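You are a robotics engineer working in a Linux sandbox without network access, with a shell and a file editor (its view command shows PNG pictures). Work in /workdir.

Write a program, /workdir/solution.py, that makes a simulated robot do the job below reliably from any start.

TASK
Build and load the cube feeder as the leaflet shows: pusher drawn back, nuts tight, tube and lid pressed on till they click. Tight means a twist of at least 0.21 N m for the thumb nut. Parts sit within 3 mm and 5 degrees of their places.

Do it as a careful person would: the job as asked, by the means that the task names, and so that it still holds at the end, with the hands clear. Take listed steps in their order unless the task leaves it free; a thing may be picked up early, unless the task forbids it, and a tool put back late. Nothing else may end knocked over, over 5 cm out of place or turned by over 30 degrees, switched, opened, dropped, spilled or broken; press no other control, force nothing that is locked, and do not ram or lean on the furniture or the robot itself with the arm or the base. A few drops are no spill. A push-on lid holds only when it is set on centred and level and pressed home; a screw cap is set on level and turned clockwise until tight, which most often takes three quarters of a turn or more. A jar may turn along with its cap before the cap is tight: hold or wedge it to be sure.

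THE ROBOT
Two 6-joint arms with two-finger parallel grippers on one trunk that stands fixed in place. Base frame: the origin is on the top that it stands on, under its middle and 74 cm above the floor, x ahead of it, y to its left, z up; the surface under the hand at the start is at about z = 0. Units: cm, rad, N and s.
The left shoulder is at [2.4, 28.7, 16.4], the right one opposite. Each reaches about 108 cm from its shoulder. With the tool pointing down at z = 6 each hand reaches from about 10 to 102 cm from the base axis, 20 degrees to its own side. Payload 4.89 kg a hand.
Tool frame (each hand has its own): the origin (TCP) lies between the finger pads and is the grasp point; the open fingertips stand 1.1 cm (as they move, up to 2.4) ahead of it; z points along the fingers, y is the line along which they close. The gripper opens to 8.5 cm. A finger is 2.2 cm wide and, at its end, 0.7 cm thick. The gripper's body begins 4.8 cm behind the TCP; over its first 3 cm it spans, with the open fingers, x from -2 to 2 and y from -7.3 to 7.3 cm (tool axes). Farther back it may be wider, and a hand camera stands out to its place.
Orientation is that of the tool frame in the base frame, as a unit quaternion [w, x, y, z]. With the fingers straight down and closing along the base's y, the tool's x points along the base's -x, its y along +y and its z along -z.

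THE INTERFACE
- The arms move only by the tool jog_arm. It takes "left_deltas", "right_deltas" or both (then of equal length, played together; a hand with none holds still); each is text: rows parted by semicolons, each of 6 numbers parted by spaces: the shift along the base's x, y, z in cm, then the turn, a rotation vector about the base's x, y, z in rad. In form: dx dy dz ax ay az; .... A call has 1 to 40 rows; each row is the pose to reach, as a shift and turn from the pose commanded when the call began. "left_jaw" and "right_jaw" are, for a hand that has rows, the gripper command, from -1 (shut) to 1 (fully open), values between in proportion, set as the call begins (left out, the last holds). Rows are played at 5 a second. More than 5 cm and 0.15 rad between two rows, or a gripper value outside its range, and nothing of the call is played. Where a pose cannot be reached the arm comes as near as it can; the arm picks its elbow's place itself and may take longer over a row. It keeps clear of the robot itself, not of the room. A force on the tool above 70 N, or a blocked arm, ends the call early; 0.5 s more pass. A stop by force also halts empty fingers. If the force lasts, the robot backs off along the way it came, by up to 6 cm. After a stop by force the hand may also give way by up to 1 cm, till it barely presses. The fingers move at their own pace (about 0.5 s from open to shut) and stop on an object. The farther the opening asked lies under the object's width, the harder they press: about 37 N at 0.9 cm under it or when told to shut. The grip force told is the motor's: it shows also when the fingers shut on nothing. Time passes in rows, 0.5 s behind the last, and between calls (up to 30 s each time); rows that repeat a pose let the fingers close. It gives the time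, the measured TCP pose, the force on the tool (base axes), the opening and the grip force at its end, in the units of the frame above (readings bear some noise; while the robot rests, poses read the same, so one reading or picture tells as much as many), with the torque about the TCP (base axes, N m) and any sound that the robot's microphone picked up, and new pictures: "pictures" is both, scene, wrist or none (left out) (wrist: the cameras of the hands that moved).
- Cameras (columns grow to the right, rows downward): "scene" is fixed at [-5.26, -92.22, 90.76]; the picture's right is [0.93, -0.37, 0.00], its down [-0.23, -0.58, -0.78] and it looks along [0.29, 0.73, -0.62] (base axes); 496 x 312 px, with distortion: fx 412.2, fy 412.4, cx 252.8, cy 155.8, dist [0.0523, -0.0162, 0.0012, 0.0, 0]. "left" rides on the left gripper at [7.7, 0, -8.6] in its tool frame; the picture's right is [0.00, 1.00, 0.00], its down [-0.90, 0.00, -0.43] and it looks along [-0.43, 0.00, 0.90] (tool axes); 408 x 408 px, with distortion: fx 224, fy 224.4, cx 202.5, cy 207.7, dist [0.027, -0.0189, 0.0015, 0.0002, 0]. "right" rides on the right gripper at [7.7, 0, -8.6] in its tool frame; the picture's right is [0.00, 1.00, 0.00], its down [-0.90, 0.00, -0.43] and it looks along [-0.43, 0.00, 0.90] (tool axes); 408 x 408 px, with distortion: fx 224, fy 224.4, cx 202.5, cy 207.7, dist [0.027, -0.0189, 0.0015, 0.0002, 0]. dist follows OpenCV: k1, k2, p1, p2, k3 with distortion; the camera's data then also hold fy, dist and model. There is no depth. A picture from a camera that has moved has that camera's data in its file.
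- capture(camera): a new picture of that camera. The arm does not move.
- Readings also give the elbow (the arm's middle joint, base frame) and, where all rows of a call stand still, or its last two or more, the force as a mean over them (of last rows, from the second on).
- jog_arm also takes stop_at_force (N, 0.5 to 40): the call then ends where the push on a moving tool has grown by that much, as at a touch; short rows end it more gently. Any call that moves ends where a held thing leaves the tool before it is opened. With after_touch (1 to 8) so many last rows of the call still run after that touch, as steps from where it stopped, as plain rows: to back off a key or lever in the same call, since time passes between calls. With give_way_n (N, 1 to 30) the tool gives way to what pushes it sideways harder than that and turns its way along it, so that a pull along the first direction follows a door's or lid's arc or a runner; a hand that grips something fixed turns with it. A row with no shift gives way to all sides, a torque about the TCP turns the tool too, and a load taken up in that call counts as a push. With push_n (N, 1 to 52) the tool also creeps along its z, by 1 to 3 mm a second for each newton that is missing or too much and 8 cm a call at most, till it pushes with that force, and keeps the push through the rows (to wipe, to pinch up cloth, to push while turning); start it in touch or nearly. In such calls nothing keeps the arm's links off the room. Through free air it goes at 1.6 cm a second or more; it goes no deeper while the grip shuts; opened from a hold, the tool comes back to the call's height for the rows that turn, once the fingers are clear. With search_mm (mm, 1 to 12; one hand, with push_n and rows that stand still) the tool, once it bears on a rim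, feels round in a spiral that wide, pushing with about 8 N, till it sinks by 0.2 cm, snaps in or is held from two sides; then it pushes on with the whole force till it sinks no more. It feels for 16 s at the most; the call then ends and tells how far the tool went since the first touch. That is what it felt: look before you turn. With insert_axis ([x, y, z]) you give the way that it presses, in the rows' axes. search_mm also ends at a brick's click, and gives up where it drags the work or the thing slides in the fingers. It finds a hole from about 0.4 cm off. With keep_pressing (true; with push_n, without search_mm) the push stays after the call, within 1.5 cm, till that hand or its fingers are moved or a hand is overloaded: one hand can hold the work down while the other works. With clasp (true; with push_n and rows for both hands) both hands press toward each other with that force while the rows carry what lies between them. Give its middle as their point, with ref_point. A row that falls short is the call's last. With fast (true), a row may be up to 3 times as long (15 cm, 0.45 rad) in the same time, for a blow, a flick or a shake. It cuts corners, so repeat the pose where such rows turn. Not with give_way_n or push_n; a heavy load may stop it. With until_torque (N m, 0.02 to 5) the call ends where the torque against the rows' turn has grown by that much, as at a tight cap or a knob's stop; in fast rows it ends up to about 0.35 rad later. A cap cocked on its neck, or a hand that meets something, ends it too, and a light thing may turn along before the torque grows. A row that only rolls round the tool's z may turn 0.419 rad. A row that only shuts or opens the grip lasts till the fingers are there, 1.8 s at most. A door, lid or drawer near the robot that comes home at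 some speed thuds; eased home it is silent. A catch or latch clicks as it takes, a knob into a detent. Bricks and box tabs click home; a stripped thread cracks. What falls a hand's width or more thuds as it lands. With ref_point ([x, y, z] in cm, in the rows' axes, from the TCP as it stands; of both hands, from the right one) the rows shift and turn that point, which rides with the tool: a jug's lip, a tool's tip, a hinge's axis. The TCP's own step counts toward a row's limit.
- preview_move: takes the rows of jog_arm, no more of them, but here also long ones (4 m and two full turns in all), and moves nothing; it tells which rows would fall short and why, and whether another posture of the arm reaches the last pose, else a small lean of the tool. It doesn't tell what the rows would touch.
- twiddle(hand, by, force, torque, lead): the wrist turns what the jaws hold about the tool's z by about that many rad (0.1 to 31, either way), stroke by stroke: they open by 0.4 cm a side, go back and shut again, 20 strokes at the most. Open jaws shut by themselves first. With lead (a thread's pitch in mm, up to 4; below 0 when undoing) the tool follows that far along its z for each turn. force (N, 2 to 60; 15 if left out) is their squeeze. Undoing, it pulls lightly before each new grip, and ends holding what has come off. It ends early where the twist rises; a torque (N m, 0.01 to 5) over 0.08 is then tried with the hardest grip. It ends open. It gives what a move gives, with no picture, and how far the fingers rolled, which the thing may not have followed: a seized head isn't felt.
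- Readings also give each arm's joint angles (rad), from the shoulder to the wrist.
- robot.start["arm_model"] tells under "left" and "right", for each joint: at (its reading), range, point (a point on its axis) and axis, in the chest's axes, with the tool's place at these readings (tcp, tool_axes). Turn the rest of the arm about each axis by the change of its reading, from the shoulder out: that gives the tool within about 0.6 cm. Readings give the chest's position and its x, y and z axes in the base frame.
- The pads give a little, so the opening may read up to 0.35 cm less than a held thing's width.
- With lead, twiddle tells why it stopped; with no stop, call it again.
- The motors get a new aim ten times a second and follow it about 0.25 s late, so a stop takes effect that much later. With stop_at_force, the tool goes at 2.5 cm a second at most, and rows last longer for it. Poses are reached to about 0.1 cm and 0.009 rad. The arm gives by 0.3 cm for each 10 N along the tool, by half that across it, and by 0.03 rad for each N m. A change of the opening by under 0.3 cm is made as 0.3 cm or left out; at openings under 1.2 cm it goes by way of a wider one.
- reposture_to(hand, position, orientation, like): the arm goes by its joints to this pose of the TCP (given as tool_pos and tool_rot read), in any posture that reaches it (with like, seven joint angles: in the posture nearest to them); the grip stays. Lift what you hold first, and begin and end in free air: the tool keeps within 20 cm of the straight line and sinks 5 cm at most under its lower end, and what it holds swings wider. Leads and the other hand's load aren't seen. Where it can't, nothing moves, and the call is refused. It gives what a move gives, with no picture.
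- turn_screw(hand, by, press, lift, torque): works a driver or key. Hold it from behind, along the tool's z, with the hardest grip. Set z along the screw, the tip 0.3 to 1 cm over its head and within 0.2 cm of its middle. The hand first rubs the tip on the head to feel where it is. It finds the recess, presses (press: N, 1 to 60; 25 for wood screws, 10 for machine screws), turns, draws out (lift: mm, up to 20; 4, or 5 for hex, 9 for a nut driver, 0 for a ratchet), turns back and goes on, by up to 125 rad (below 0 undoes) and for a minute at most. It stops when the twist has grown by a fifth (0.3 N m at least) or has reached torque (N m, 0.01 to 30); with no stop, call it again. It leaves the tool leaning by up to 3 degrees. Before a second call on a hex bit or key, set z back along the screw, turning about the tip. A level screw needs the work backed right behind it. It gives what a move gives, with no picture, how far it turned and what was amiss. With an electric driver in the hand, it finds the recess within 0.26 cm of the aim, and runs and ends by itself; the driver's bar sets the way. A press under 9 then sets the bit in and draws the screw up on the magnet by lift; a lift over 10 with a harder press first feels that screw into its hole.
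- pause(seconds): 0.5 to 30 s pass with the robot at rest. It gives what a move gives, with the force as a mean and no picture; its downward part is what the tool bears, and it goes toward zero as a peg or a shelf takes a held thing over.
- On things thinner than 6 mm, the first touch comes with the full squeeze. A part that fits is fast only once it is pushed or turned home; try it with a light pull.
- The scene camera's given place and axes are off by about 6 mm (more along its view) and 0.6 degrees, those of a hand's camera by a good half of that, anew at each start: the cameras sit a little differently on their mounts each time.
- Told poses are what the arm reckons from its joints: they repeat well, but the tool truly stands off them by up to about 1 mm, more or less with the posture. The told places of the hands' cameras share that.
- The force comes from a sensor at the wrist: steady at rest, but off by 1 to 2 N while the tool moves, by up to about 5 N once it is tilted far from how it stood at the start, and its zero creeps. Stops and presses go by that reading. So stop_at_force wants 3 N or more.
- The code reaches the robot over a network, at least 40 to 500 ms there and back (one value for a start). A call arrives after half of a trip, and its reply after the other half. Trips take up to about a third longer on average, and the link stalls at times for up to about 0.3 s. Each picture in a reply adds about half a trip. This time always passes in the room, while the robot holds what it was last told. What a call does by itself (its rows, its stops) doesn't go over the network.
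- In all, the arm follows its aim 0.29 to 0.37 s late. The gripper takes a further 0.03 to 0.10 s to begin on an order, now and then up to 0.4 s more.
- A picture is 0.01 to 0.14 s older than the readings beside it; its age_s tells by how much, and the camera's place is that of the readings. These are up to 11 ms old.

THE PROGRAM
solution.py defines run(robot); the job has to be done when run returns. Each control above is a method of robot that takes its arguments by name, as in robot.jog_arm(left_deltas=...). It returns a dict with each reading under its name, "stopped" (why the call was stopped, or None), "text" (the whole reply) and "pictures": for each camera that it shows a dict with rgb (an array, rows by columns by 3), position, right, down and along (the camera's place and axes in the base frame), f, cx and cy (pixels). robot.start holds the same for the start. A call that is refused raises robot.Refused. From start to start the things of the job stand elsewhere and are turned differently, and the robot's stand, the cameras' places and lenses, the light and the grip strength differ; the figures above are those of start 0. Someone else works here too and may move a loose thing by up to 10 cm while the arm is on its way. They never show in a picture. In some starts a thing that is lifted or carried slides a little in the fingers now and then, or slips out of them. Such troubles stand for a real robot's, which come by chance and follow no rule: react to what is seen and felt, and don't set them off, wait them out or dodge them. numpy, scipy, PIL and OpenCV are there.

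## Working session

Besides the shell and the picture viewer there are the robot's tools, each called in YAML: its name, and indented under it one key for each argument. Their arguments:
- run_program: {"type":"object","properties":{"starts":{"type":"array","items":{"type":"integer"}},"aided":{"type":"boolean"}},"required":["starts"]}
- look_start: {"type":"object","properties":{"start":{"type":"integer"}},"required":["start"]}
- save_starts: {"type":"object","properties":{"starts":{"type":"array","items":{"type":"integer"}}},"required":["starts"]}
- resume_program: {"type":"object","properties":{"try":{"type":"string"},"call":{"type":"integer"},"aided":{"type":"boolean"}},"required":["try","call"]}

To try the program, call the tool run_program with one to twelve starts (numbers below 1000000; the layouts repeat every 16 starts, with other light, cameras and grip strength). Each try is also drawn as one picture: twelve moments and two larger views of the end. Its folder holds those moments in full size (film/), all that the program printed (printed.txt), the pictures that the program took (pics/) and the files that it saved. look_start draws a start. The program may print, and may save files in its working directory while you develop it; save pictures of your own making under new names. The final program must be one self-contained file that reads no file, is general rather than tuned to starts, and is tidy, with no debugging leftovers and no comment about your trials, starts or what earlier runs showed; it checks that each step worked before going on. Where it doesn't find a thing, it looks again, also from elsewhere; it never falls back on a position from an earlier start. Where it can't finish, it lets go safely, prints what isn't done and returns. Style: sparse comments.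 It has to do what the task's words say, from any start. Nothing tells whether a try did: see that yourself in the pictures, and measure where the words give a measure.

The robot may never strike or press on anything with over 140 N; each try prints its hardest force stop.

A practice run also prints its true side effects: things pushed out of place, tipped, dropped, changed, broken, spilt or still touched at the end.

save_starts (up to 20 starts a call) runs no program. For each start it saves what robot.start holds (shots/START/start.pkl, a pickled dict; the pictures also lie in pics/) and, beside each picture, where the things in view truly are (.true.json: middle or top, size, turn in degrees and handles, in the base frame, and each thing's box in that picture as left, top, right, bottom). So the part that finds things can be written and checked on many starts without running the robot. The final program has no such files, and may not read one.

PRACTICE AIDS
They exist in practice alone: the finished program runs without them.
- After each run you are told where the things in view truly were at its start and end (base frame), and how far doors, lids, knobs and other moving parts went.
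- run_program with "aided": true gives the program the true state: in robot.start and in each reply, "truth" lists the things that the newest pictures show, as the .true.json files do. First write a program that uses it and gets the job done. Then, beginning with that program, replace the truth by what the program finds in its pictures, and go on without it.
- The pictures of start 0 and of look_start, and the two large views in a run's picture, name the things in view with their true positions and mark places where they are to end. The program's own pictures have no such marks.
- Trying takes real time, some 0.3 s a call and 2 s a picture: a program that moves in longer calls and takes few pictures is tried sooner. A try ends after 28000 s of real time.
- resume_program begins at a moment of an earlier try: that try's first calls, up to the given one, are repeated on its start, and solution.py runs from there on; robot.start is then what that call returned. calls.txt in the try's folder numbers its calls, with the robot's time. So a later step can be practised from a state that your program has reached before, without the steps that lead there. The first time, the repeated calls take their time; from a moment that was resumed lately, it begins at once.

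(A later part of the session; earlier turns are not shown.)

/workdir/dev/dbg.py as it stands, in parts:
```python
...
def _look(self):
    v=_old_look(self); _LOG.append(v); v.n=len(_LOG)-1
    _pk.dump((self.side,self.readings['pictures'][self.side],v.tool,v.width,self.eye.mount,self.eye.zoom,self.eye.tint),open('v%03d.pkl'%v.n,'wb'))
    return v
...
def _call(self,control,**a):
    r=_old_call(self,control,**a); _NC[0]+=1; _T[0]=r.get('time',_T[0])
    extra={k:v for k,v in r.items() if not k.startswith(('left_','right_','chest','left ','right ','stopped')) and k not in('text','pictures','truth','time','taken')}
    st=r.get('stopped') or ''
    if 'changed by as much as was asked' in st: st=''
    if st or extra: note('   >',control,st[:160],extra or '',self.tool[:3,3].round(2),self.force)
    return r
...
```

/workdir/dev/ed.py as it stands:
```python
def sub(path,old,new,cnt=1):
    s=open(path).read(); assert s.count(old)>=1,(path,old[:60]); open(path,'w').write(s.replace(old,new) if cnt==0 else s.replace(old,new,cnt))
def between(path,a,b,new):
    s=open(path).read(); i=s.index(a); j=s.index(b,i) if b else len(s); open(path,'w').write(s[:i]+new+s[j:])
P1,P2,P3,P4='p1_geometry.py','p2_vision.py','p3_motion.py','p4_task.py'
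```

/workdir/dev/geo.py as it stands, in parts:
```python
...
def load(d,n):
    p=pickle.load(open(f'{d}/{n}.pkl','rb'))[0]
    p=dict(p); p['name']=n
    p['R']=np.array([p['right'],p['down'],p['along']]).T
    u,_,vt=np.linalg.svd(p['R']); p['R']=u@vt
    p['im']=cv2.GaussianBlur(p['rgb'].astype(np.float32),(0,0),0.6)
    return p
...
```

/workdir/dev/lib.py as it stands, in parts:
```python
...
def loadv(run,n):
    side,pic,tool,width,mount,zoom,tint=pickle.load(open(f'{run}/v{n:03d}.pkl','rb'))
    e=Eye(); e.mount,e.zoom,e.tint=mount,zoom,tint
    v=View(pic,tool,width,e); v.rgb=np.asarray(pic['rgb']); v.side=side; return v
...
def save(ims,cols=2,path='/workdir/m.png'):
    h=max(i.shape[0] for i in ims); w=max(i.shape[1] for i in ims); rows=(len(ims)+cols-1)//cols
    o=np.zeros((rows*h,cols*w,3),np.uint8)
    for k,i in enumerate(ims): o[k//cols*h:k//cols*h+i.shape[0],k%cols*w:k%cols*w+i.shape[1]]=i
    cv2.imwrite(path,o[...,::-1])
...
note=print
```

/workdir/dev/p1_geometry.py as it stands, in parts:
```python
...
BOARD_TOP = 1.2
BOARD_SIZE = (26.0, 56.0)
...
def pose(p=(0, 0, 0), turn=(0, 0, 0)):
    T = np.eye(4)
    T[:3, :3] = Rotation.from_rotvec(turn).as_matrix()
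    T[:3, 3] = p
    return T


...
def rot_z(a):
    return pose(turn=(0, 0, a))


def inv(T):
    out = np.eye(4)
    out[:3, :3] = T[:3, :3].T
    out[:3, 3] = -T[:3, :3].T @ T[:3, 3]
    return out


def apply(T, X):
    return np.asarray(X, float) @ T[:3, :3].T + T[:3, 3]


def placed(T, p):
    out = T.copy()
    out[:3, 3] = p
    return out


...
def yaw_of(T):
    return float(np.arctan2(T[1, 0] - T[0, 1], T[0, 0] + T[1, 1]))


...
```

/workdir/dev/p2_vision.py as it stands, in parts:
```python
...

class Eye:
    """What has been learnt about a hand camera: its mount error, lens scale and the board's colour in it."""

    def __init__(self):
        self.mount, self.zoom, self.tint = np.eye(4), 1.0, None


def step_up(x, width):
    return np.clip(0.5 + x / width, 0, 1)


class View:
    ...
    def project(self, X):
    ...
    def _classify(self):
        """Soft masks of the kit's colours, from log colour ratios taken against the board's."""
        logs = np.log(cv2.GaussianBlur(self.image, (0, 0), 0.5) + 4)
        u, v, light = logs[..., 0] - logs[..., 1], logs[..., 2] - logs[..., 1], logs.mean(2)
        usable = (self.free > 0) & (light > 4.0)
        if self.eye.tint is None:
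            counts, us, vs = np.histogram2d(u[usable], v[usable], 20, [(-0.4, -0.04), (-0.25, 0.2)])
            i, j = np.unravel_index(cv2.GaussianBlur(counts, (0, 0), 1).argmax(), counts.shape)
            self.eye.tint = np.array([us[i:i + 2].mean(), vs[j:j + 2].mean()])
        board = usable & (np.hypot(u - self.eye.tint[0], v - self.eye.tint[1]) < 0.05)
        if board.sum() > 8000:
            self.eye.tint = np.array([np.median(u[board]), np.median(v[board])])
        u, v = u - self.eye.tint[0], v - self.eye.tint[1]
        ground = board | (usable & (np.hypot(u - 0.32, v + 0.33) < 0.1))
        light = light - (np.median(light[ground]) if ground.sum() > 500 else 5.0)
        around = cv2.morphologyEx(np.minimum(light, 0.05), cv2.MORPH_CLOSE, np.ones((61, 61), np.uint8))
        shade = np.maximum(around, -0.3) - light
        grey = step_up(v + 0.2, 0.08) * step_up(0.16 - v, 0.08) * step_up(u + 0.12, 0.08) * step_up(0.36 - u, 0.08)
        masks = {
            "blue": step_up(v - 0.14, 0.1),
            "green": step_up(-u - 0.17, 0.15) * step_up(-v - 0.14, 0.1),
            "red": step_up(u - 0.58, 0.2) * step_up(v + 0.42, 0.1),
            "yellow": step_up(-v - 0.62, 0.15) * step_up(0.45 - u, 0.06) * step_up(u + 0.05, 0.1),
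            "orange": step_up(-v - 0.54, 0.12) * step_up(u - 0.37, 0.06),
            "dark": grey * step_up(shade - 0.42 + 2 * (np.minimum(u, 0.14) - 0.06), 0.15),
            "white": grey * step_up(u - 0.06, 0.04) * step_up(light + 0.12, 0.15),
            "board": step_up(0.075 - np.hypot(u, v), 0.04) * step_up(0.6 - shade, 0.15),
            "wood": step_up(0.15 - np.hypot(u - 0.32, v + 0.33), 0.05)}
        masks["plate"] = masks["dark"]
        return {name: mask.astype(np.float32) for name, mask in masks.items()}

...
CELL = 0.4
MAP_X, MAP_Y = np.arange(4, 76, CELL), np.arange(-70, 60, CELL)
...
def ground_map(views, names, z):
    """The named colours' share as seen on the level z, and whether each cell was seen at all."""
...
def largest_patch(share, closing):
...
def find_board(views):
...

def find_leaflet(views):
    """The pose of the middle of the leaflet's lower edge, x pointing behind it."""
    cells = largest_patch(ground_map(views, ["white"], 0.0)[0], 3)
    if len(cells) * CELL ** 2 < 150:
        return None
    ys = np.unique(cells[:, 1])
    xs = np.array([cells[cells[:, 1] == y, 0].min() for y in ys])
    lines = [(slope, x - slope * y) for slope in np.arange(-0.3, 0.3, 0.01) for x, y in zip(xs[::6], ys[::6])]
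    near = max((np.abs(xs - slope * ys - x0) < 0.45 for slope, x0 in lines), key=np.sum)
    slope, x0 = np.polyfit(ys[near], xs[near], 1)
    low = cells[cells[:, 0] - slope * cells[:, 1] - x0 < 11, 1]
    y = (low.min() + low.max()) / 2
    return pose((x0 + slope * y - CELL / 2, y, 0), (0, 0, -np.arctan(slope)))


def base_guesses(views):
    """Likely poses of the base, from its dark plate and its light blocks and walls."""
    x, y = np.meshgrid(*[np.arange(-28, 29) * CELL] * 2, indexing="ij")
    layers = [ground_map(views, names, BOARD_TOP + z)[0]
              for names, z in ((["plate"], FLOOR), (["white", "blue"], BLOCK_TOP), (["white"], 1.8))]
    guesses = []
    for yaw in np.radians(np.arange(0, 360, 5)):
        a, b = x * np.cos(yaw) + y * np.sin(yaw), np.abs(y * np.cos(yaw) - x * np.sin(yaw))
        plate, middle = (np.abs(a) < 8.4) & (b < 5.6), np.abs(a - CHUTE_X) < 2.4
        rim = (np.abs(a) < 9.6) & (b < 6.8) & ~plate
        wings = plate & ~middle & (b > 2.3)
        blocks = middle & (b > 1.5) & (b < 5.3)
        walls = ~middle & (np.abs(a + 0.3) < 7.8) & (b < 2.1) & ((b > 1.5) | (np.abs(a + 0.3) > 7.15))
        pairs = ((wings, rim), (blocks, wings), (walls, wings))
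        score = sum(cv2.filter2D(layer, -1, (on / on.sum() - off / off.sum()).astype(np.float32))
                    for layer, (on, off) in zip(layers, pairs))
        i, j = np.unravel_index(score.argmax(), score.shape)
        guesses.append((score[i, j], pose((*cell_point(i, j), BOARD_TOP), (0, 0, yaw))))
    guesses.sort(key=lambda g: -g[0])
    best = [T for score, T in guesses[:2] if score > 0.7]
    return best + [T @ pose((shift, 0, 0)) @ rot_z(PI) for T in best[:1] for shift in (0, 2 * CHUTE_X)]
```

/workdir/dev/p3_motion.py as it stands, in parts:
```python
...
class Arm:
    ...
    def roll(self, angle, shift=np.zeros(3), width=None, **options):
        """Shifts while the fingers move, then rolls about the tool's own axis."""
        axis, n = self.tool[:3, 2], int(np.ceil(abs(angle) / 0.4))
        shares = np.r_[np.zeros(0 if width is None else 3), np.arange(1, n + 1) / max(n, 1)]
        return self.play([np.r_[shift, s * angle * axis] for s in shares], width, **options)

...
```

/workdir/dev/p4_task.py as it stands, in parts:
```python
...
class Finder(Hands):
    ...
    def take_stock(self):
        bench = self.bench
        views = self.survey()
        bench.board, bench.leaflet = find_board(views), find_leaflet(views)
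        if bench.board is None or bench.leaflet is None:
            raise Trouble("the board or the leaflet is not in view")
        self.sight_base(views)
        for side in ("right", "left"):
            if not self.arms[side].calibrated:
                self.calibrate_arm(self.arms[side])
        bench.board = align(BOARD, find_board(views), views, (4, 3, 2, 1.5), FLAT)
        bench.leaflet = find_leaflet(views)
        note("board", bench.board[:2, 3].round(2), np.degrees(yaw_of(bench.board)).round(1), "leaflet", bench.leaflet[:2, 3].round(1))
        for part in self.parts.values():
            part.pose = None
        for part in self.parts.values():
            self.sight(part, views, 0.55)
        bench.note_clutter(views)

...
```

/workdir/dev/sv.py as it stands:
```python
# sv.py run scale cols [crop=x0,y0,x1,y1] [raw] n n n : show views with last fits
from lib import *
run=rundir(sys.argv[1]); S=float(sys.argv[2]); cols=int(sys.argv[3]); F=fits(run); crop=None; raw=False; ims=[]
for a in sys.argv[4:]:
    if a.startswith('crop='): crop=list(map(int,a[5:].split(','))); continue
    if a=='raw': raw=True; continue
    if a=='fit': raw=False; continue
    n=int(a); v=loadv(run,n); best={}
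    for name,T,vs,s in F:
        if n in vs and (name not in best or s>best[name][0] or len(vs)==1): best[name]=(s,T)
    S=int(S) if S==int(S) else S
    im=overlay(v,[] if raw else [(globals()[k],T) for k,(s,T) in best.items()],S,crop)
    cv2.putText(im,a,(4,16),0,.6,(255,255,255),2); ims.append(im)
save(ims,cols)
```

```bash
cd /workdir; ls runs | tail; free -m; df -h . | tail -1; sed -n '/confirm first nut/,$p' runs/020_start6/log.txt | cut -c1-250 | head -70; head -20 runs/020_start6/log.txt | cut -c1-200
```

```text
019_start4
019_start8
020_start12
020_start13
020_start14
020_start2
020_start3
020_start6
020_start8
020_start9
               total        used        free      shared  buff/cache   available
Mem:            3984         348        3301          13         557        3636
Swap:              0           0           0
/dev/vda        252G  2.8G   79G   4% /
[c215 v56 734s] confirm first nut 0.82 0.87 [0.01 0.01 0.03] [0.5 0.2]
[c215 v56 734s] tracked first nut 0.81 [0.01 0.01 0.  ] -0.0
[c217 v57 738s] base 0.84 [ 0.002 -0.006  0.   ] -0.04
[c221 v59 745s] examined second nut left 0.47 [34.    1.12  5.13] [166.7  39.2]
[c221 v59 745s] TROUBLE the second nut is not where it was
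[c226 v61 751s] sighted second nut False []
[c230 v63 756s] sighted second nut True [(0.49, [34.1, 1.2, 5.0], 18), (0.49, [34.1, 1.2, 5.0], 18)]
[c240 v67 781s] sighted second nut False [(0.55, [52.9, 4.7, 3.3], 110), (0.5, [51.7, -9.9, 2.6], 117)]
[c245 v69 806s] sighted second nut True [(0.44, [34.1, 1.2, 5.2], 9), (0.43, [34.1, 1.2, 5.1], 10)]
[c255 v73 834s] sighted second nut False [(0.43, [53.0, 4.6, 3.3], 121), (0.31, [27.8, -23.2, 2.1], 38)]
[c260 v75 854s] sighted second nut True [(0.42, [34.1, 1.1, 4.9], 21), (0.42, [34.3, 1.2, 4.8], 29)]
[c270 v79 879s] sighted second nut False [(0.5, [51.8, -9.8, 2.3], 102), (0.5, [51.8, -9.8, 2.3], 102)]
[c272 v80 897s] base 0.72 [-0.064  0.036 -0.   ] 0.87
[c273 v80 900s]    > jog_arm stopped in row 9 (right hand): the force on the tool passed its limit at 92 N (the readings are from after the stop); the commanded pose is now the measured one {'stops so far': '1, the hardest at 92 N'} [58.   -5.21 15.8
[c273 v80 900s] TROUBLE the right arm was stopped: stopped in row 9 (right hand): the force on the tool passed its limit at 92 N (the readings are from after the stop); the commanded pose is now the measured one
[c274 v80 901s]    > jog_arm  {'stops so far': '1, the hardest at 92 N'} [57.87 -5.2  19.98] [ 0.1 -0.1 -0.8]
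[c275 v80 904s]    > jog_arm  {'stops so far': '1, the hardest at 92 N'} [48.16 -6.17 25.29] [ 1.1 -0.5 -0.1]
[c276 v81 904s] base 0.69 [ 0.028  0.014 -0.   ] -0.21
[c277 v81 909s]    > jog_arm  {'stops so far': '1, the hardest at 92 N'} [49.3  -2.2  10.28] [ 0.  -0.3  1.1]
[c279 v82 911s]    > jog_arm stopped in row 5 (right hand): the force on the tool passed its limit at 104 N (the readings are from after the stop); the commanded pose is now the measured on {'stops so far': '2, the hardest at 104 N'} [53.5  -8.47 11.
[c279 v82 911s] TROUBLE the right arm was stopped: stopped in row 5 (right hand): the force on the tool passed its limit at 104 N (the readings are from after the stop); the commanded pose is now the measured one
[c280 v82 912s]    > jog_arm  {'stops so far': '2, the hardest at 104 N'} [53.08 -8.19 15.75] [ 0.9 -0.6 -0.2]
[c281 v82 917s]    > jog_arm  {'stops so far': '2, the hardest at 104 N'} [48.1  -6.21 25.43] [ 0.9  0.  -0.1]
[c282 v83 917s] base 0.7 [-0.04 -0.   -0.  ] 0.02
[c282 v83 917s] doubtful second nut 0.0
[c282 v83 917s] sighted second nut False [(0.59, [60.5, -23.6, 1.3], 52)]
[c283 v83 922s]    > jog_arm  {'stops so far': '2, the hardest at 104 N'} [57.58 -4.81 22.56] [-0.1 -0.4  0.5]
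[c285 v84 924s]    > jog_arm  {'stops so far': '2, the hardest at 104 N'} [ 53.53 -14.87  22.64] [ 0.8  0.  -0.2]
[c286 v85 924s] sighted second nut False [(0.5, [40.3, 4.0, 0.7], 75), (0.37, [52.6, -21.8, 2.1], 64)]
[c287 v85 933s]    > jog_arm  {'stops so far': '2, the hardest at 104 N'} [ 39.95 -43.99  29.98] [0.1 0.  1.5]
[c288 v85 938s]    > jog_arm  {'stops so far': '2, the hardest at 104 N'} [39.41  5.14 19.65] [-0.7  0.6 -0.6]
[c290 v86 940s]    > jog_arm  {'stops so far': '2, the hardest at 104 N'} [35.44 -2.89 19.55] [-0.4  0.8 -0.8]
[c291 v87 940s] sighted second nut True [(0.46, [34.1, 1.2, 5.1], 37), (0.45, [34.2, 1.1, 5.1], 38)]
[c292 v87 950s]    > jog_arm  {'stops so far': '2, the hardest at 104 N'} [37.96 -2.86 30.98] [-0.8  0.7 -1. ]
[c293 v87 954s]    > jog_arm  {'stops so far': '2, the hardest at 104 N'} [41.75 24.   31.99] [-0.8  0.7 -0.9]
[c295 v88 956s]    > jog_arm  {'stops so far': '2, the hardest at 104 N'} [41.74  3.97 31.99] [-1.   1.  -0.1]
[c297 v89 961s]    > jog_arm  {'stops so far': '2, the hardest at 104 N'} [40.02 44.05 30.  ] [-0.6  0.6 -1. ]
[c298 v89 963s]    > jog_arm  {'stops so far': '2, the hardest at 104 N'} [ 41.71 -36.    31.93] [ 0.1 -0.7  0.9]
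[c300 v90 966s]    > jog_arm  {'stops so far': '2, the hardest at 104 N'} [ 41.77 -15.94  32.03] [ 0.  -1.1  0.9]
[c301 v91 966s] sighted second nut False [(0.48, [52.2, -21.8, 2.1], 97), (0.45, [12.6, -40.0, 1.1], 21)]
[c302 v91 980s]    > jog_arm  {'stops so far': '2, the hardest at 104 N'} [ 40.   -44.03  30.  ] [-0.5  0.3  0.6]
[c303 v91 987s]    > jog_arm  {'stops so far': '2, the hardest at 104 N'} [30.65  8.61 19.58] [-0.9  0.6 -0.5]
[c305 v92 988s]    > jog_arm  {'stops so far': '2, the hardest at 104 N'} [37.3   2.66 19.61] [-1.   1.1 -0.8]
[c306 v93 988s] sighted second nut True [(0.44, [34.0, 1.2, 5.3], 21), (0.44, [34.1, 1.2, 5.0], 9)]
[c307 v93 1000s]    > jog_arm  {'stops so far': '2, the hardest at 104 N'} [38.01  2.68 31.  ] [-0.7  0.5 -1.2]
[c308 v93 1003s]    > jog_arm  {'stops so far': '2, the hardest at 104 N'} [33.73 24.04 27.96] [-1.2  1.1 -0.8]
[c310 v94 1006s]    > jog_arm  {'stops so far': '2, the hardest at 104 N'} [33.71  3.98 27.98] [-1.2  1.3 -0.8]
[c312 v95 1011s]    > jog_arm  {'stops so far': '2, the hardest at 104 N'} [40.   43.99 30.02] [-0.5  0.5 -0.9]
[c313 v95 1013s]    > jog_arm  {'stops so far': '2, the hardest at 104 N'} [ 33.76 -36.04  27.98] [ 0.5 -0.2  1.3]
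[c315 v96 1016s]    > jog_arm  {'stops so far': '2, the hardest at 104 N'} [ 33.69 -15.97  27.99] [-0.3 -0.8  0.2]
[c316 v97 1016s] sighted second nut False [(0.31, [55.1, -21.3, 2.5], 99), (0.26, [27.7, -23.1, 1.9], 37)]
[c317 v97 1027s]    > jog_arm  {'stops so far': '2, the hardest at 104 N'} [ 40.05 -44.    30.03] [0.1 0.3 0.4]
[c318 v97 1032s]    > jog_arm  {'stops so far': '2, the hardest at 104 N'} [38.38 -4.25 19.58] [-1.1  1.  -0.3]
[c320 v98 1034s]    > jog_arm  {'stops so far': '2, the hardest at 104 N'} [29.58 -2.52 19.61] [-0.7  0.8 -0.7]
[c321 v99 1034s] sighted second nut True [(0.44, [34.1, 1.2, 5.0], 21), (0.44, [34.1, 1.2, 5.0], 21)]
[c322 v99 1043s]    > jog_arm  {'stops so far': '2, the hardest at 104 N'} [38.04 -2.53 31.01] [-1.3  0.6 -0.4]
[c323 v99 1046s]    > jog_arm  {'stops so far': '2, the hardest at 104 N'} [47.72 24.04 35.99] [-1.1  1.1 -0.4]
[c325 v100 1049s]    > jog_arm  {'stops so far': '2, the hardest at 104 N'} [47.74  3.96 35.96] [-1.   1.4  0. ]
[c327 v101 1054s]    > jog_arm  {'stops so far': '2, the hardest at 104 N'} [40.04 44.04 30.01] [-0.7  0.5 -0.5]
[c328 v101 1056s]    > jog_arm  {'stops so far': '2, the hardest at 104 N'} [ 47.72 -35.97  35.93] [0.3 0.1 0.5]
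[c330 v102 1059s]    > jog_arm  {'stops so far': '2, the hardest at 104 N'} [ 47.74 -16.01  36.01] [ 0.  -0.5  0.7]
[c331 v103 1059s] sighted second nut False [(0.51, [51.8, -21.7, 2.4], 102), (0.34, [59.8, -23.9, 1.4], 49)]
[c332 v103 1076s]    > jog_arm stopped in row 12 (right hand): the force on the tool passed its limit at 70 N (the readings are from after the stop); the commanded pose is now the measured on {'stops so far': '3, the hardest at 104 N'} [ 56.42 -25.12
[c332 v103 1076s] TROUBLE the right arm was stopped: stopped in row 12 (right hand): the force on the tool passed its limit at 70 N (the readings are from after the stop); the commanded pose is now the measured one
[c333 v103 1078s]    > jog_arm  {'stops so far': '3, the hardest at 104 N'} [ 56.44 -25.13  21.22] [ 0.6 -0.7  0.1]
[c334 v103 1082s]    > jog_arm  {'stops so far': '3, the hardest at 104 N'} [ 48.12 -14.06  25.48] [ 0.6 -1.  -0.5]
[c335 v104 1082s] base 0.74 [ 0.049  0.05  -0.   ] -0.57
[c336 v104 1085s]    > jog_arm stopped in row 9 (right hand): the force on the tool passed its limit at 73 N (the readings are from after the stop); the commanded pose is now the measured one {'stops so far': '4, the hardest at 104 N'} [ 58.17 -17.13
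[c336 v104 1085s] TROUBLE the right arm was stopped: stopped in row 9 (right hand): the force on the tool passed its limit at 73 N (the readings are from after the stop); the commanded pose is now the measured one
[c337 v104 1086s]    > jog_arm  {'stops so far': '4, the hardest at 104 N'} [ 58.14 -17.11  20.1 ] [0.4 0.1 0.4]
[c10 v3 17s] base seen [0.85, 0.55, 0.63, 0.55]
[c20 v8 36s] calibrated right [0.79 0.73 0.78 0.79 0.8 ] [-0.021  0.421 -0.45 ] [-0.08 -0.26 -0.5 ] 0.9999 [32.87  1.09  1.2 ] [-0.09  0.06  5.06]
[c31 v13 62s] calibrated left [0.79 0.76 0.8  0.8  0.81] [-0.113 -0.089 -0.417] [0.16 0.07 0.15] 1.0 [32.89  1.    1.2 ] [-0.02  0.12  4.89]
[c31 v13 62s] board [32.17 -1.58] -0.1 leaflet [69.9 -6. ]
[c31 v13 62s] sighted pusher False [(0.71, [33.7, 28.0, 2.8], 1), (0.3, [29.0, -9.7, 4.7], 85)]
[c31 v13 62s] sighted bridge False [(0.87, [23.9, 23.3, 2.1], 0)]
[c31 v13 62s] sighted tube False [(0.61, [29.4, -10.3, 4.7], 2), (0.56, [48.2, -11.8, 3.0], 68)]
[c31 v13 62s] sighted lid False [(0.86, [21.2, -12.2, 2.7], 4), (0.5, [51.0, -15.4, 3.1], 114)]
[c31 v13 62s] sighted first nut False [(0.85, [34.6, 11.1, 1.9], 2), (0.63, [54.8, 1.9, 1.9], 116)]
[c31 v13 62s] sighted second nut False [(0.63, [54.8, 1.9, 1.9], 116), (0.63, [49.4, -16.2, 2.1], 107)]
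[c31 v13 62s] sighted red cube False [(0.8, [28.8, -28.3, 2.5], 1), (0.51, [27.8, 37.5, 1.7], 13)]
[c31 v13 62s] sighted yellow cube False [(0.73, [44.7, -20.9, 2.6], 6), (0.49, [20.9, 37.6, 1.7], 24)]
[c31 v13 62s] sighted green cube False [(0.83, [27.8, -22.2, 2.6], 1), (0.28, [52.0, -0.2, 1.8], 32)]
[c33 v14 98s] base 0.81 [-0.042 -0.018 -0.001] -0.1
[c37 v16 103s] examined pusher left 0.86 [33.64 28.5   3.2 ] [93.8 13. ]
[c39 v17 108s] above pusher 0.91 [-0.06  0.06 -0.01] lean 13 depth 1.0 w 2.8
[c42 v17 113s] gripped pusher 2.81 28.9 [-0.1  0.9  0.4]
[c45 v18 118s] in hand pusher (0.87, [-0.0, 0.03, 0.03], 0) (0.9, [-0.07, 0.03, 0.08], 0)
[c46 v18 123s] set down pusher [ 0.   -0.01 -0.01]
[c52 v20 132s] examined pusher left 0.85 [39.68 20.88  3.67] [90.   1.5]
```

```bash
cd /workdir/runs; for r in 020_start{3,8,2,9,12,14,6,13}; do echo "== $r $(ls $r | wc -l) files; $(ls -la --time-style=full-iso $r | awk 'NR>3{print $7}' | cut -c1-8 | sort | sed -n '1p;$p' | tr '\n' ' ')"; tail -2 $r/log.txt 2>/dev/null | cut -c1-200; done; dmesg 2>/dev/null | tail -5; ls 020_start3 | head
```

```text
== 020_start3 73 files; 05:25:46 06:36:36 
[c203 v47 482s] stroke [ 0.02 -0.02 -0.05] [ 1.2 -0.2  1.1] -0.19 2.88 5.5 28.5
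[c214 v47 579s] wrenched -0.01 [0.18 0.28 0.35] [-0.7 -1.   0.8] 3.0
== 020_start8 77 files; 05:25:45 06:36:38 
[c192 v56 438s] confirm first nut 0.83 0.87 [ 0.02 -0.    0.07] [ 0.6 -1. ]
[c192 v56 438s] tracked first nut 0.77 [ 0.01 -0.    0.  ] -0.9
== 020_start2 74 files; 05:25:46 06:33:08 
[c224 v45 561s] wrenched -0.0 [0.28 0.26 0.23 0.18 0.08 0.08] [ 0.7  0.2 -1. ] 2.93
[c229 v45 620s] wrenched -0.02 [0.32] [-0.8 -3.4 -0.6] 2.93
== 020_start9 77 files; 05:25:45 06:36:36 
[c199 v49 524s] wrenched 0.01 [0.23 0.29 0.26 0.23 0.15 0.12] [ 1.  -0.8 -0.1] 2.93
[c205 v49 572s] wrenched -0.0 [0.49] [0.  0.6 1.8] 2.93
== 020_start12 73 files; 05:26:15 06:36:36 
[c185 v45 380s] stroke [ 0.01  0.01 -0.04] [1.6 0.5 0.7] -0.15 2.88 5.5 28.5
[c197 v45 395s] wrenched -0.0 [0.14 0.19 0.2  0.18 0.08 0.34] [ 0.3 -0.3  0.7] 2.88
== 020_start14 67 files; 05:26:12 06:36:36 
[c195 v41 379s] tracked second nut 0.69 [ 0.01 -0.    0.  ] -3.2
[c198 v42 390s] base 0.78 [ 0.072 -0.065  0.001] 0.15
== 020_start6 266 files; 00:00:00 06:53:35 
[c613 v212 1874s]    > jog_arm  {'stops so far': '12, the hardest at 116 N'} [52.32  8.43 15.31] [-1.6  1.4 -1.5]
[c614 v212 1880s]    > jog_arm  {'stops so far': '12, the hardest at 116 N'} [39.98 43.95 29.99] [-1.4  1.2 -1.4]
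== 020_start13 19 files; 00:00:00 05:27:07 
[c20 v7 38s] TROUBLE the board or the leaflet is not in view
[c30 v11 59s] TROUBLE the board or the leaflet is not in view
c100.state
c114.state
c121.state
c135.state
c155.state
c159.state
c172.state
c188.state
c191.state
c203.state
```

```bash
cd /workdir/runs; ls -l --time-style=full-iso 020_start3/v*.pkl 020_start3/c*.state | awk '{print substr($7,1,8),$9}' | sort | awk 'NR%6==1 || NR>66' | tr '\n' ';'; cd ../dev; sed -i 's/_LOG.append(v); v.n/_LOG.append(0); v.n/' dbg.py; sed -i "s/'time','taken')/'time','taken','stops so far')/" dbg.py; python3 sv.py 020_start6 1 4 raw 0 1 2 3; cp ../m.png /tmp/a.png; python3 sv.py 020_start13 1 4 raw 0 1 2 3; python3 -c "
import cv2,numpy as np
cv2.imwrite('/workdir/m.png',np.vstack([cv2.imread('/tmp/a.png'),cv2.imread('/workdir/m.png')]))"
```

```text
05:25:52 020_start3/v000.pkl;05:26:15 020_start3/v006.pkl;05:26:41 020_start3/v012.pkl;05:27:54 020_start3/v017.pkl;05:28:31 020_start3/v020.pkl;05:28:53 020_start3/c72.state;05:29:35 020_start3/v029.pkl;05:29:57 020_start3/v032.pkl;05:30:26 020_start3/c121.state;05:32:20 020_start3/v039.pkl;05:32:51 020_start3/v044.pkl;05:37:02 020_start3/c203.state;05:58:48 020_start3/c217.state;
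```

View /workdir/m.png

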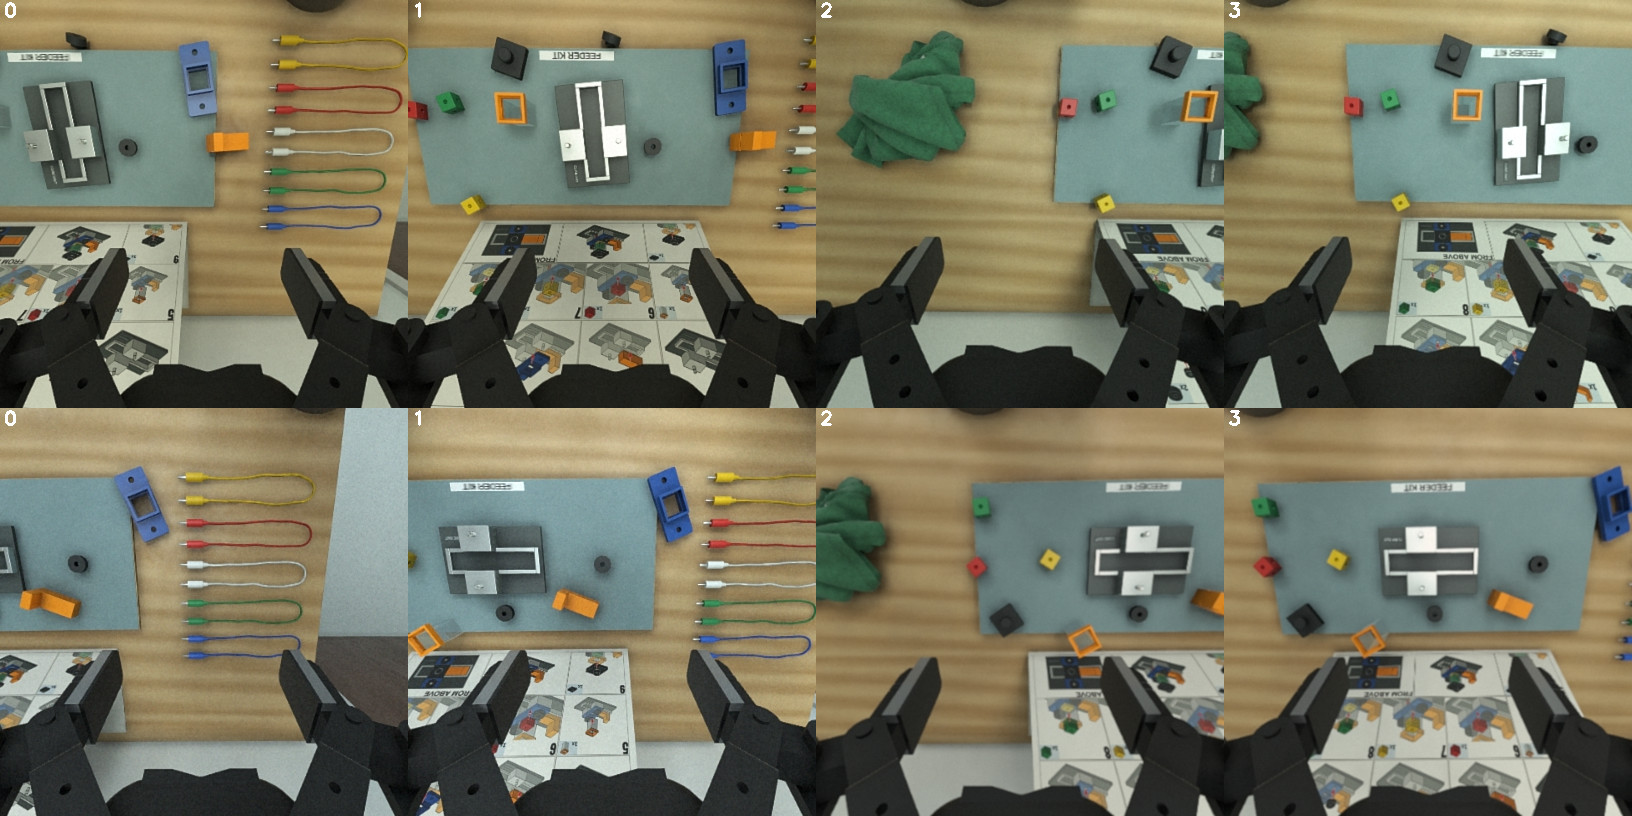

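```bash
cd /workdir/dev; cat > e.py <<'EOF'
from ed import *
between(P2,'def find_leaflet(','def base_guesses(','''def find_leaflet(views, board):
    """The middle of the leaflet's lower edge, where the bare table ends behind the board; x points behind it."""
    share, seen = ground_map(views, ["wood"], 0.0)
    x, y = np.meshgrid(MAP_X, MAP_Y, indexing="ij")
    best = (0.4, None)
    for yaw in yaw_of(board) + np.radians(np.arange(-12, 12.1, 1.5)):
        T = placed(rot_z(yaw), board[:3, 3])
        a, b, _ = apply(inv(T), np.c_[x[seen], y[seen], 0 * x[seen]]).T
        bins = [np.arange(BOARD_SIZE[0] / 2 + 0.8, 30, CELL), np.arange(-40, 40.1, 1.0)]
        wood = np.histogram2d(a, b, bins, weights=share[seen])[0] / np.maximum(np.histogram2d(a, b, bins)[0], 1)
        for i in range(1, len(wood) - 8):
            step = wood[max(i - 3, 0):i].mean(0) - wood[i:i + 8].mean(0)
            along = np.convolve(step, np.ones(42) / 42, "valid")
            if along.max() > best[0]:
                best = (along.max(), T @ pose((bins[0][i], bins[1][along.argmax()] + 21, 0)))
    note("leaflet score", best[0])
    return best[1]


''')
sub(P4,'''        bench.board, bench.leaflet = find_board(views), find_leaflet(views)
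        if bench.board is None or bench.leaflet is None:''','''        bench.board = find_board(views)
        bench.leaflet = None if bench.board is None else find_leaflet(views, bench.board)
        if bench.leaflet is None:''')
sub(P4,"        bench.leaflet = find_leaflet(views)\n","")
EOF
python3 e.py; cat > tl.py <<'EOF'
from lib import *
import time,lib
lib.note=lambda *w: print(np.round(w[1],2),end=' ')
ims=[]
for r in sorted(glob.glob('/workdir/runs/0[12][089]_*')):
    if not os.path.exists(r+'/v003.pkl'): continue
    vs=[loadv(r,n) for n in range(4)]; t=time.time(); B=find_board(vs)
    print(r[-11:],end=' ')
    if B is None: print('no board',len(largest_patch(ground_map(vs, ["board"], BOARD_TOP)[0], 9))*CELL**2); ims+=[ground_map(vs,[k],1.2)[0][...,None].repeat(3,2)*255 for k in('board','wood')]; continue
    L=find_leaflet(vs,B); print(B[:2,3].round(1),round(np.degrees(yaw_of(B))),None if L is None else (L[:2,3].round(1),(L-B)[:2,3].round(1),round(np.degrees(yaw_of(L)))),round(time.time()-t,1))
if ims: save(ims,2)
EOF
python3 tl.py; python3 - <<'EOF'
import json,glob
for f in sorted(glob.glob('/workdir/shots/*/pics/*scene.true.json'))[:20]:
    d=json.load(open(f)); d=d if isinstance(d,list) else d.get('things',d)
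    print(f.split('/')[3],[(t.get('name'),t.get('middle')) for t in d if 'leaflet' in str(t.get('name')) or 'board' in str(t.get('name'))])
EOF
```

```text
010_start10 0.75 [36.8 -5.1] 1 (array([53. , -5.9]), array([16.2, -0.8]), 1) 0.1
/018_start1 0.87 [37.  -9.8] 0 (array([53.6, -9.8]), array([16.6,  0. ]), 0) 0.1
/018_start3 0.78 [37.  -5.2] 1 (array([53.2, -5.9]), array([16.2, -0.7]), 1) 0.1
/018_start4 0.81 [36.8 -5. ] 0 (array([53.4, -6. ]), array([16.6, -1. ]), 0) 0.2
/018_start7 0.82 [37.  -5.2] 1 (array([52.8, -6. ]), array([15.8, -0.8]), 1) 0.2
019_start11 0.84 [31.8 -5. ] 0 (array([48.4, -5. ]), array([16.6,  0. ]), 0) 0.2
/019_start3 0.79 [37.  -5.2] 1 (array([53.2, -4.9]), array([16.2,  0.3]), 1) 0.1
/019_start4 0.81 [36.8 -5. ] 0 (array([53.4, -6.4]), array([16.6, -1.4]), -2) 0.1
/019_start8 0.84 [36.8 -0. ] 0 (array([53.8,  1.6]), array([17. ,  1.6]), -2) 0.1
020_start12 0.87 [37. -0.] 0 (array([52.8,  0.4]), array([15.8,  0.4]), 2) 0.1
020_start13 no board 698.8800000000001
020_start14 0.87 [33.8 -2.1] 2 (array([50.7, -6.2]), array([16.8, -4.1]), 3) 0.1
/020_start2 0.9 [36.9 -5.8] 3 (array([53.1, -5.4]), array([16.2,  0.4]), 1) 0.1
/020_start3 0.77 [36.9 -5.1] 1 (array([53.2, -0.3]), array([16.3,  4.8]), -1) 0.1
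/020_start6 0.85 [32.3 -1.6] -1 (array([48.1,  0.1]), array([15.8,  1.7]), -1) 0.1
/020_start8 0.84 [36.8 -0. ] 0 (array([53.8,  1.6]), array([17. ,  1.6]), -2) 0.1
/020_start9 0.76 [37.  -5.2] 0 (array([52.4, -5. ]), array([15.4,  0.2]), -3) 0.1
0 [('feeder leaflet', None), ('feeder kit board', None)]
1 [('feeder leaflet', None), ('feeder kit board', None)]
10 [('feeder leaflet', None)]
11 [('feeder leaflet', None)]
12 [('feeder leaflet', None)]
13 [('feeder leaflet', None), ('feeder kit board', None)]
14 [('feeder leaflet', None)]
15 [('feeder leaflet', None)]
2 []
3 [('feeder leaflet', None)]
4 [('feeder leaflet', None)]
6 [('feeder leaflet', None)]
7 []
8 [('feeder leaflet', None)]
9 [('feeder leaflet', None), ('feeder kit board', None)]
```

View /workdir/m.png

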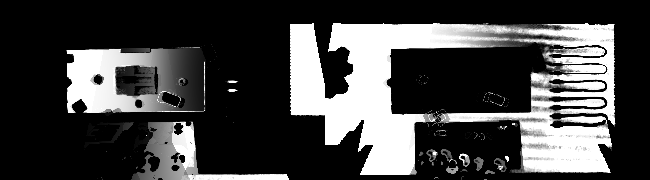

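```bash
cd /workdir/dev; python3 - <<'EOF'
import json,glob
from lib import *
for f in sorted(glob.glob('/workdir/shots/*/pics/*scene.true.json'))[:20]:
    d=json.load(open(f)); d=d if isinstance(d,list) else d.get('things',d)
    print(f.split('/')[3],[[v for k,v in t.items() if 'middle' in k or 'turn' in k] for t in d if 'leaflet' in str(t.get('name')) or 'board' in str(t.get('name'))])
for n in range(12):
    v=loadv('/workdir/runs/020_start13',n); L=np.log(cv2.GaussianBlur(v.image,(0,0),.5)+4); p=v.project([(30,-5,1.2),(30,-28,1.2)]).astype(int)
    print(n,v.side,v.eye.tint.round(2),[(L[j,i,[0,2]]-L[j,i,1]).round(2) for i,j in p if 0<=i<408])
EOF
```

```text
0 [[], []]
1 [[], []]
10 [[]]
11 [[]]
12 [[]]
13 [[], []]
14 [[]]
15 [[]]
2 []
3 [[]]
4 [[]]
6 [[]]
7 []
8 [[]]
9 [[], []]
0 left [-0.1  -0.01] [array([-0.23,  0.01], dtype=float32)]
1 left [-0.08 -0.02] [array([-0.21,  0.03], dtype=float32), array([-0.22,  0.03], dtype=float32)]
2 right [-0.18 -0.01] [array([-0.19, -0.02], dtype=float32), array([-0.19, -0.02], dtype=float32)]
3 right [-0.18 -0.01] [array([-0.17, -0.01], dtype=float32), array([-0.19, -0.01], dtype=float32)]
4 left [-0.1  -0.01] [array([-0.23,  0.01], dtype=float32)]
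5 left [-0.06 -0.03] [array([-0.21,  0.03], dtype=float32), array([-0.21,  0.01], dtype=float32)]
6 right [-0.18 -0.01] [array([-0.18, -0.01], dtype=float32), array([-0.18, -0.01], dtype=float32)]
7 right [-0.18 -0.01] [array([-0.17, -0.01], dtype=float32), array([-0.19, -0.02], dtype=float32)]
8 left [-0.1  -0.01] [array([-0.23,  0.03], dtype=float32)]
9 left [-0.06 -0.03] [array([-0.21,  0.03], dtype=float32), array([-0.24,  0.01], dtype=float32)]
10 right [-0.18 -0.01] [array([-0.18, -0.01], dtype=float32), array([-0.18, -0.01], dtype=float32)]
11 right [-0.18 -0.01] [array([-0.18, -0.01], dtype=float32), array([-0.19, -0.02], dtype=float32)]
```

```bash
cd /workdir/dev; cat > e.py <<'EOF'
from ed import *
between(P2,'        if self.eye.tint is None:','        u, v = u - self.eye.tint[0]','''        if self.eye.tint is None:
            counts, us, vs = np.histogram2d(u[usable], v[usable], 60, [(-0.6, 0.6), (-0.8, 0.4)])
            counts = cv2.GaussianBlur(counts, (0, 0), 1)
            wood = np.roll(cv2.GaussianBlur(counts, (0, 0), 1), np.round(-WOOD_TINT / 0.02).astype(int), (0, 1))
            i, j = np.unravel_index((counts * wood).argmax(), counts.shape)
            self.eye.tint = np.array([us[i:i + 2].mean(), vs[j:j + 2].mean()])
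        board = usable & (np.hypot(u - self.eye.tint[0], v - self.eye.tint[1]) < 0.05)
        if board.sum() > 8000:
            self.eye.tint = np.array([np.median(u[board]), np.median(v[board])])
''')
sub(P2,'''        ground = board | (usable & (np.hypot(u - 0.32, v + 0.33) < 0.1))''','''        from_wood = np.hypot(u - WOOD_TINT[0], v - WOOD_TINT[1])
        ground = board | (usable & (from_wood < 0.1))''')
sub(P2,"step_up(0.15 - np.hypot(u - 0.32, v + 0.33), 0.05)","step_up(0.15 - from_wood, 0.05)")
sub(P2,"class Eye:","WOOD_TINT = np.array([0.32, -0.33])\n\n\nclass Eye:")
EOF
python3 e.py; cat > tt.py <<'EOF'
from lib import *
for r in sorted(glob.glob('/workdir/runs/0[12][089]_*')):
    fs=sorted(glob.glob(r+'/v*.pkl')); T={'left':[],'right':[]}; first={}
    for f in fs:
        side,pic,tool,width,mount,zoom,tint=pickle.load(open(f,'rb')); T[side].append(tint)
        if side not in first:
            e=Eye(); v=View(pic,tool,width,e); L=np.log(v.image+4); w=v.masks['wood']>.5
            first[side]=(e.tint.round(2),(np.median(L[w][:,[0,2]]-L[w][:,1:2],0)-e.tint).round(2))
    print(r[-9:],*[f"{first[s][0]} wood {first[s][1]} range {np.min(T[s],0).round(2)}{np.max(T[s],0).round(2)} |" for s in first])
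EOF
python3 tt.py
```

```text
0_start10 [-0.2 -0. ] wood [ 0.31 -0.33] range [-0.22 -0.01][-0.21 -0.  ] | [-0.18 -0.03] wood [ 0.32 -0.33] range [-0.19 -0.03][-0.18 -0.03] |
18_start1 [-0.11 -0.12] wood [ 0.33 -0.33] range [-0.11 -0.13][-0.1  -0.11] | [-0.11 -0.11] wood [ 0.32 -0.34] range [-0.12 -0.11][-0.11 -0.1 ] |
18_start3 [-0.2   0.01] wood [ 0.34 -0.32] range [-0.2   0.01][-0.2   0.01] | [-0.24  0.05] wood [ 0.34 -0.33] range [-0.24  0.05][-0.23  0.05] |
18_start4 [-0.24  0.01] wood [ 0.33 -0.32] range [-0.26  0.01][-0.24  0.01] | [-0.24  0.  ] wood [ 0.34 -0.34] range [-0.24 -0.01][-0.23  0.  ] |
18_start7 [-0.16 -0.08] wood [ 0.31 -0.33] range [-0.18 -0.08][-0.15 -0.07] | [-0.17 -0.08] wood [ 0.32 -0.33] range [-0.18 -0.09][-0.17 -0.08] |
9_start11 [-0.16 -0.01] wood [ 0.31 -0.32] range [-0.18 -0.02][-0.16 -0.01] | [-0.19 -0.01] wood [ 0.32 -0.33] range [-0.21 -0.02][-0.19 -0.01] |
19_start3 [-0.2   0.01] wood [ 0.34 -0.32] range [-0.2   0.01][-0.2   0.01] | [-0.24  0.05] wood [ 0.34 -0.33] range [-0.24  0.05][-0.23  0.05] |
19_start4 [-0.24  0.01] wood [ 0.33 -0.32] range [-0.26  0.01][-0.24  0.01] | [-0.24  0.  ] wood [ 0.34 -0.34] range [-0.24 -0.01][-0.23  0.  ] |
19_start8 [-0.15 -0.05] wood [ 0.31 -0.33] range [-0.16 -0.06][-0.14 -0.05] | [-0.17 -0.03] wood [ 0.31 -0.33] range [-0.18 -0.04][-0.17 -0.03] |
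0_start12 [-0.18 -0.02] wood [ 0.33 -0.33] range [-0.19 -0.02][-0.16 -0.01] | [-0.16 -0.02] wood [ 0.32 -0.33] range [-0.17 -0.03][-0.16 -0.02] |
0_start13 [-0.22  0.02] wood [ 0.33 -0.32] range [-0.1  -0.02][-0.09 -0.01] | [-0.18 -0.01] wood [ 0.33 -0.33] range [-0.18 -0.01][-0.18 -0.01] |
0_start14 [-0.15 -0.06] wood [ 0.32 -0.34] range [-0.17 -0.07][-0.15 -0.06] | [-0.15 -0.07] wood [ 0.32 -0.34] range [-0.15 -0.07][-0.14 -0.07] |
20_start2 [-0.13 -0.02] wood [ 0.31 -0.32] range [-0.15 -0.03][-0.13 -0.02] | [-0.1  -0.05] wood [ 0.31 -0.33] range [-0.11 -0.06][-0.1  -0.05] |
20_start3 [-0.2   0.01] wood [ 0.34 -0.32] range [-0.2   0.01][-0.19  0.01] | [-0.24  0.05] wood [ 0.34 -0.33] range [-0.24  0.05][-0.24  0.05] |
20_start6 [-0.18 -0.07] wood [ 0.33 -0.33] range [-0.19 -0.07][-0.17 -0.07] | [-0.23 -0.04] wood [ 0.32 -0.34] range [-0.24 -0.04][-0.23 -0.04] |
20_start8 [-0.15 -0.05] wood [ 0.31 -0.33] range [-0.16 -0.07][-0.15 -0.05] | [-0.17 -0.03] wood [ 0.31 -0.33] range [-0.18 -0.04][-0.17 -0.03] |
20_start9 [-0.11 -0.09] wood [ 0.33 -0.33] range [-0.13 -0.09][-0.11 -0.09] | [-0.15 -0.07] wood [ 0.32 -0.33] range [-0.16 -0.07][-0.15 -0.07] |
```

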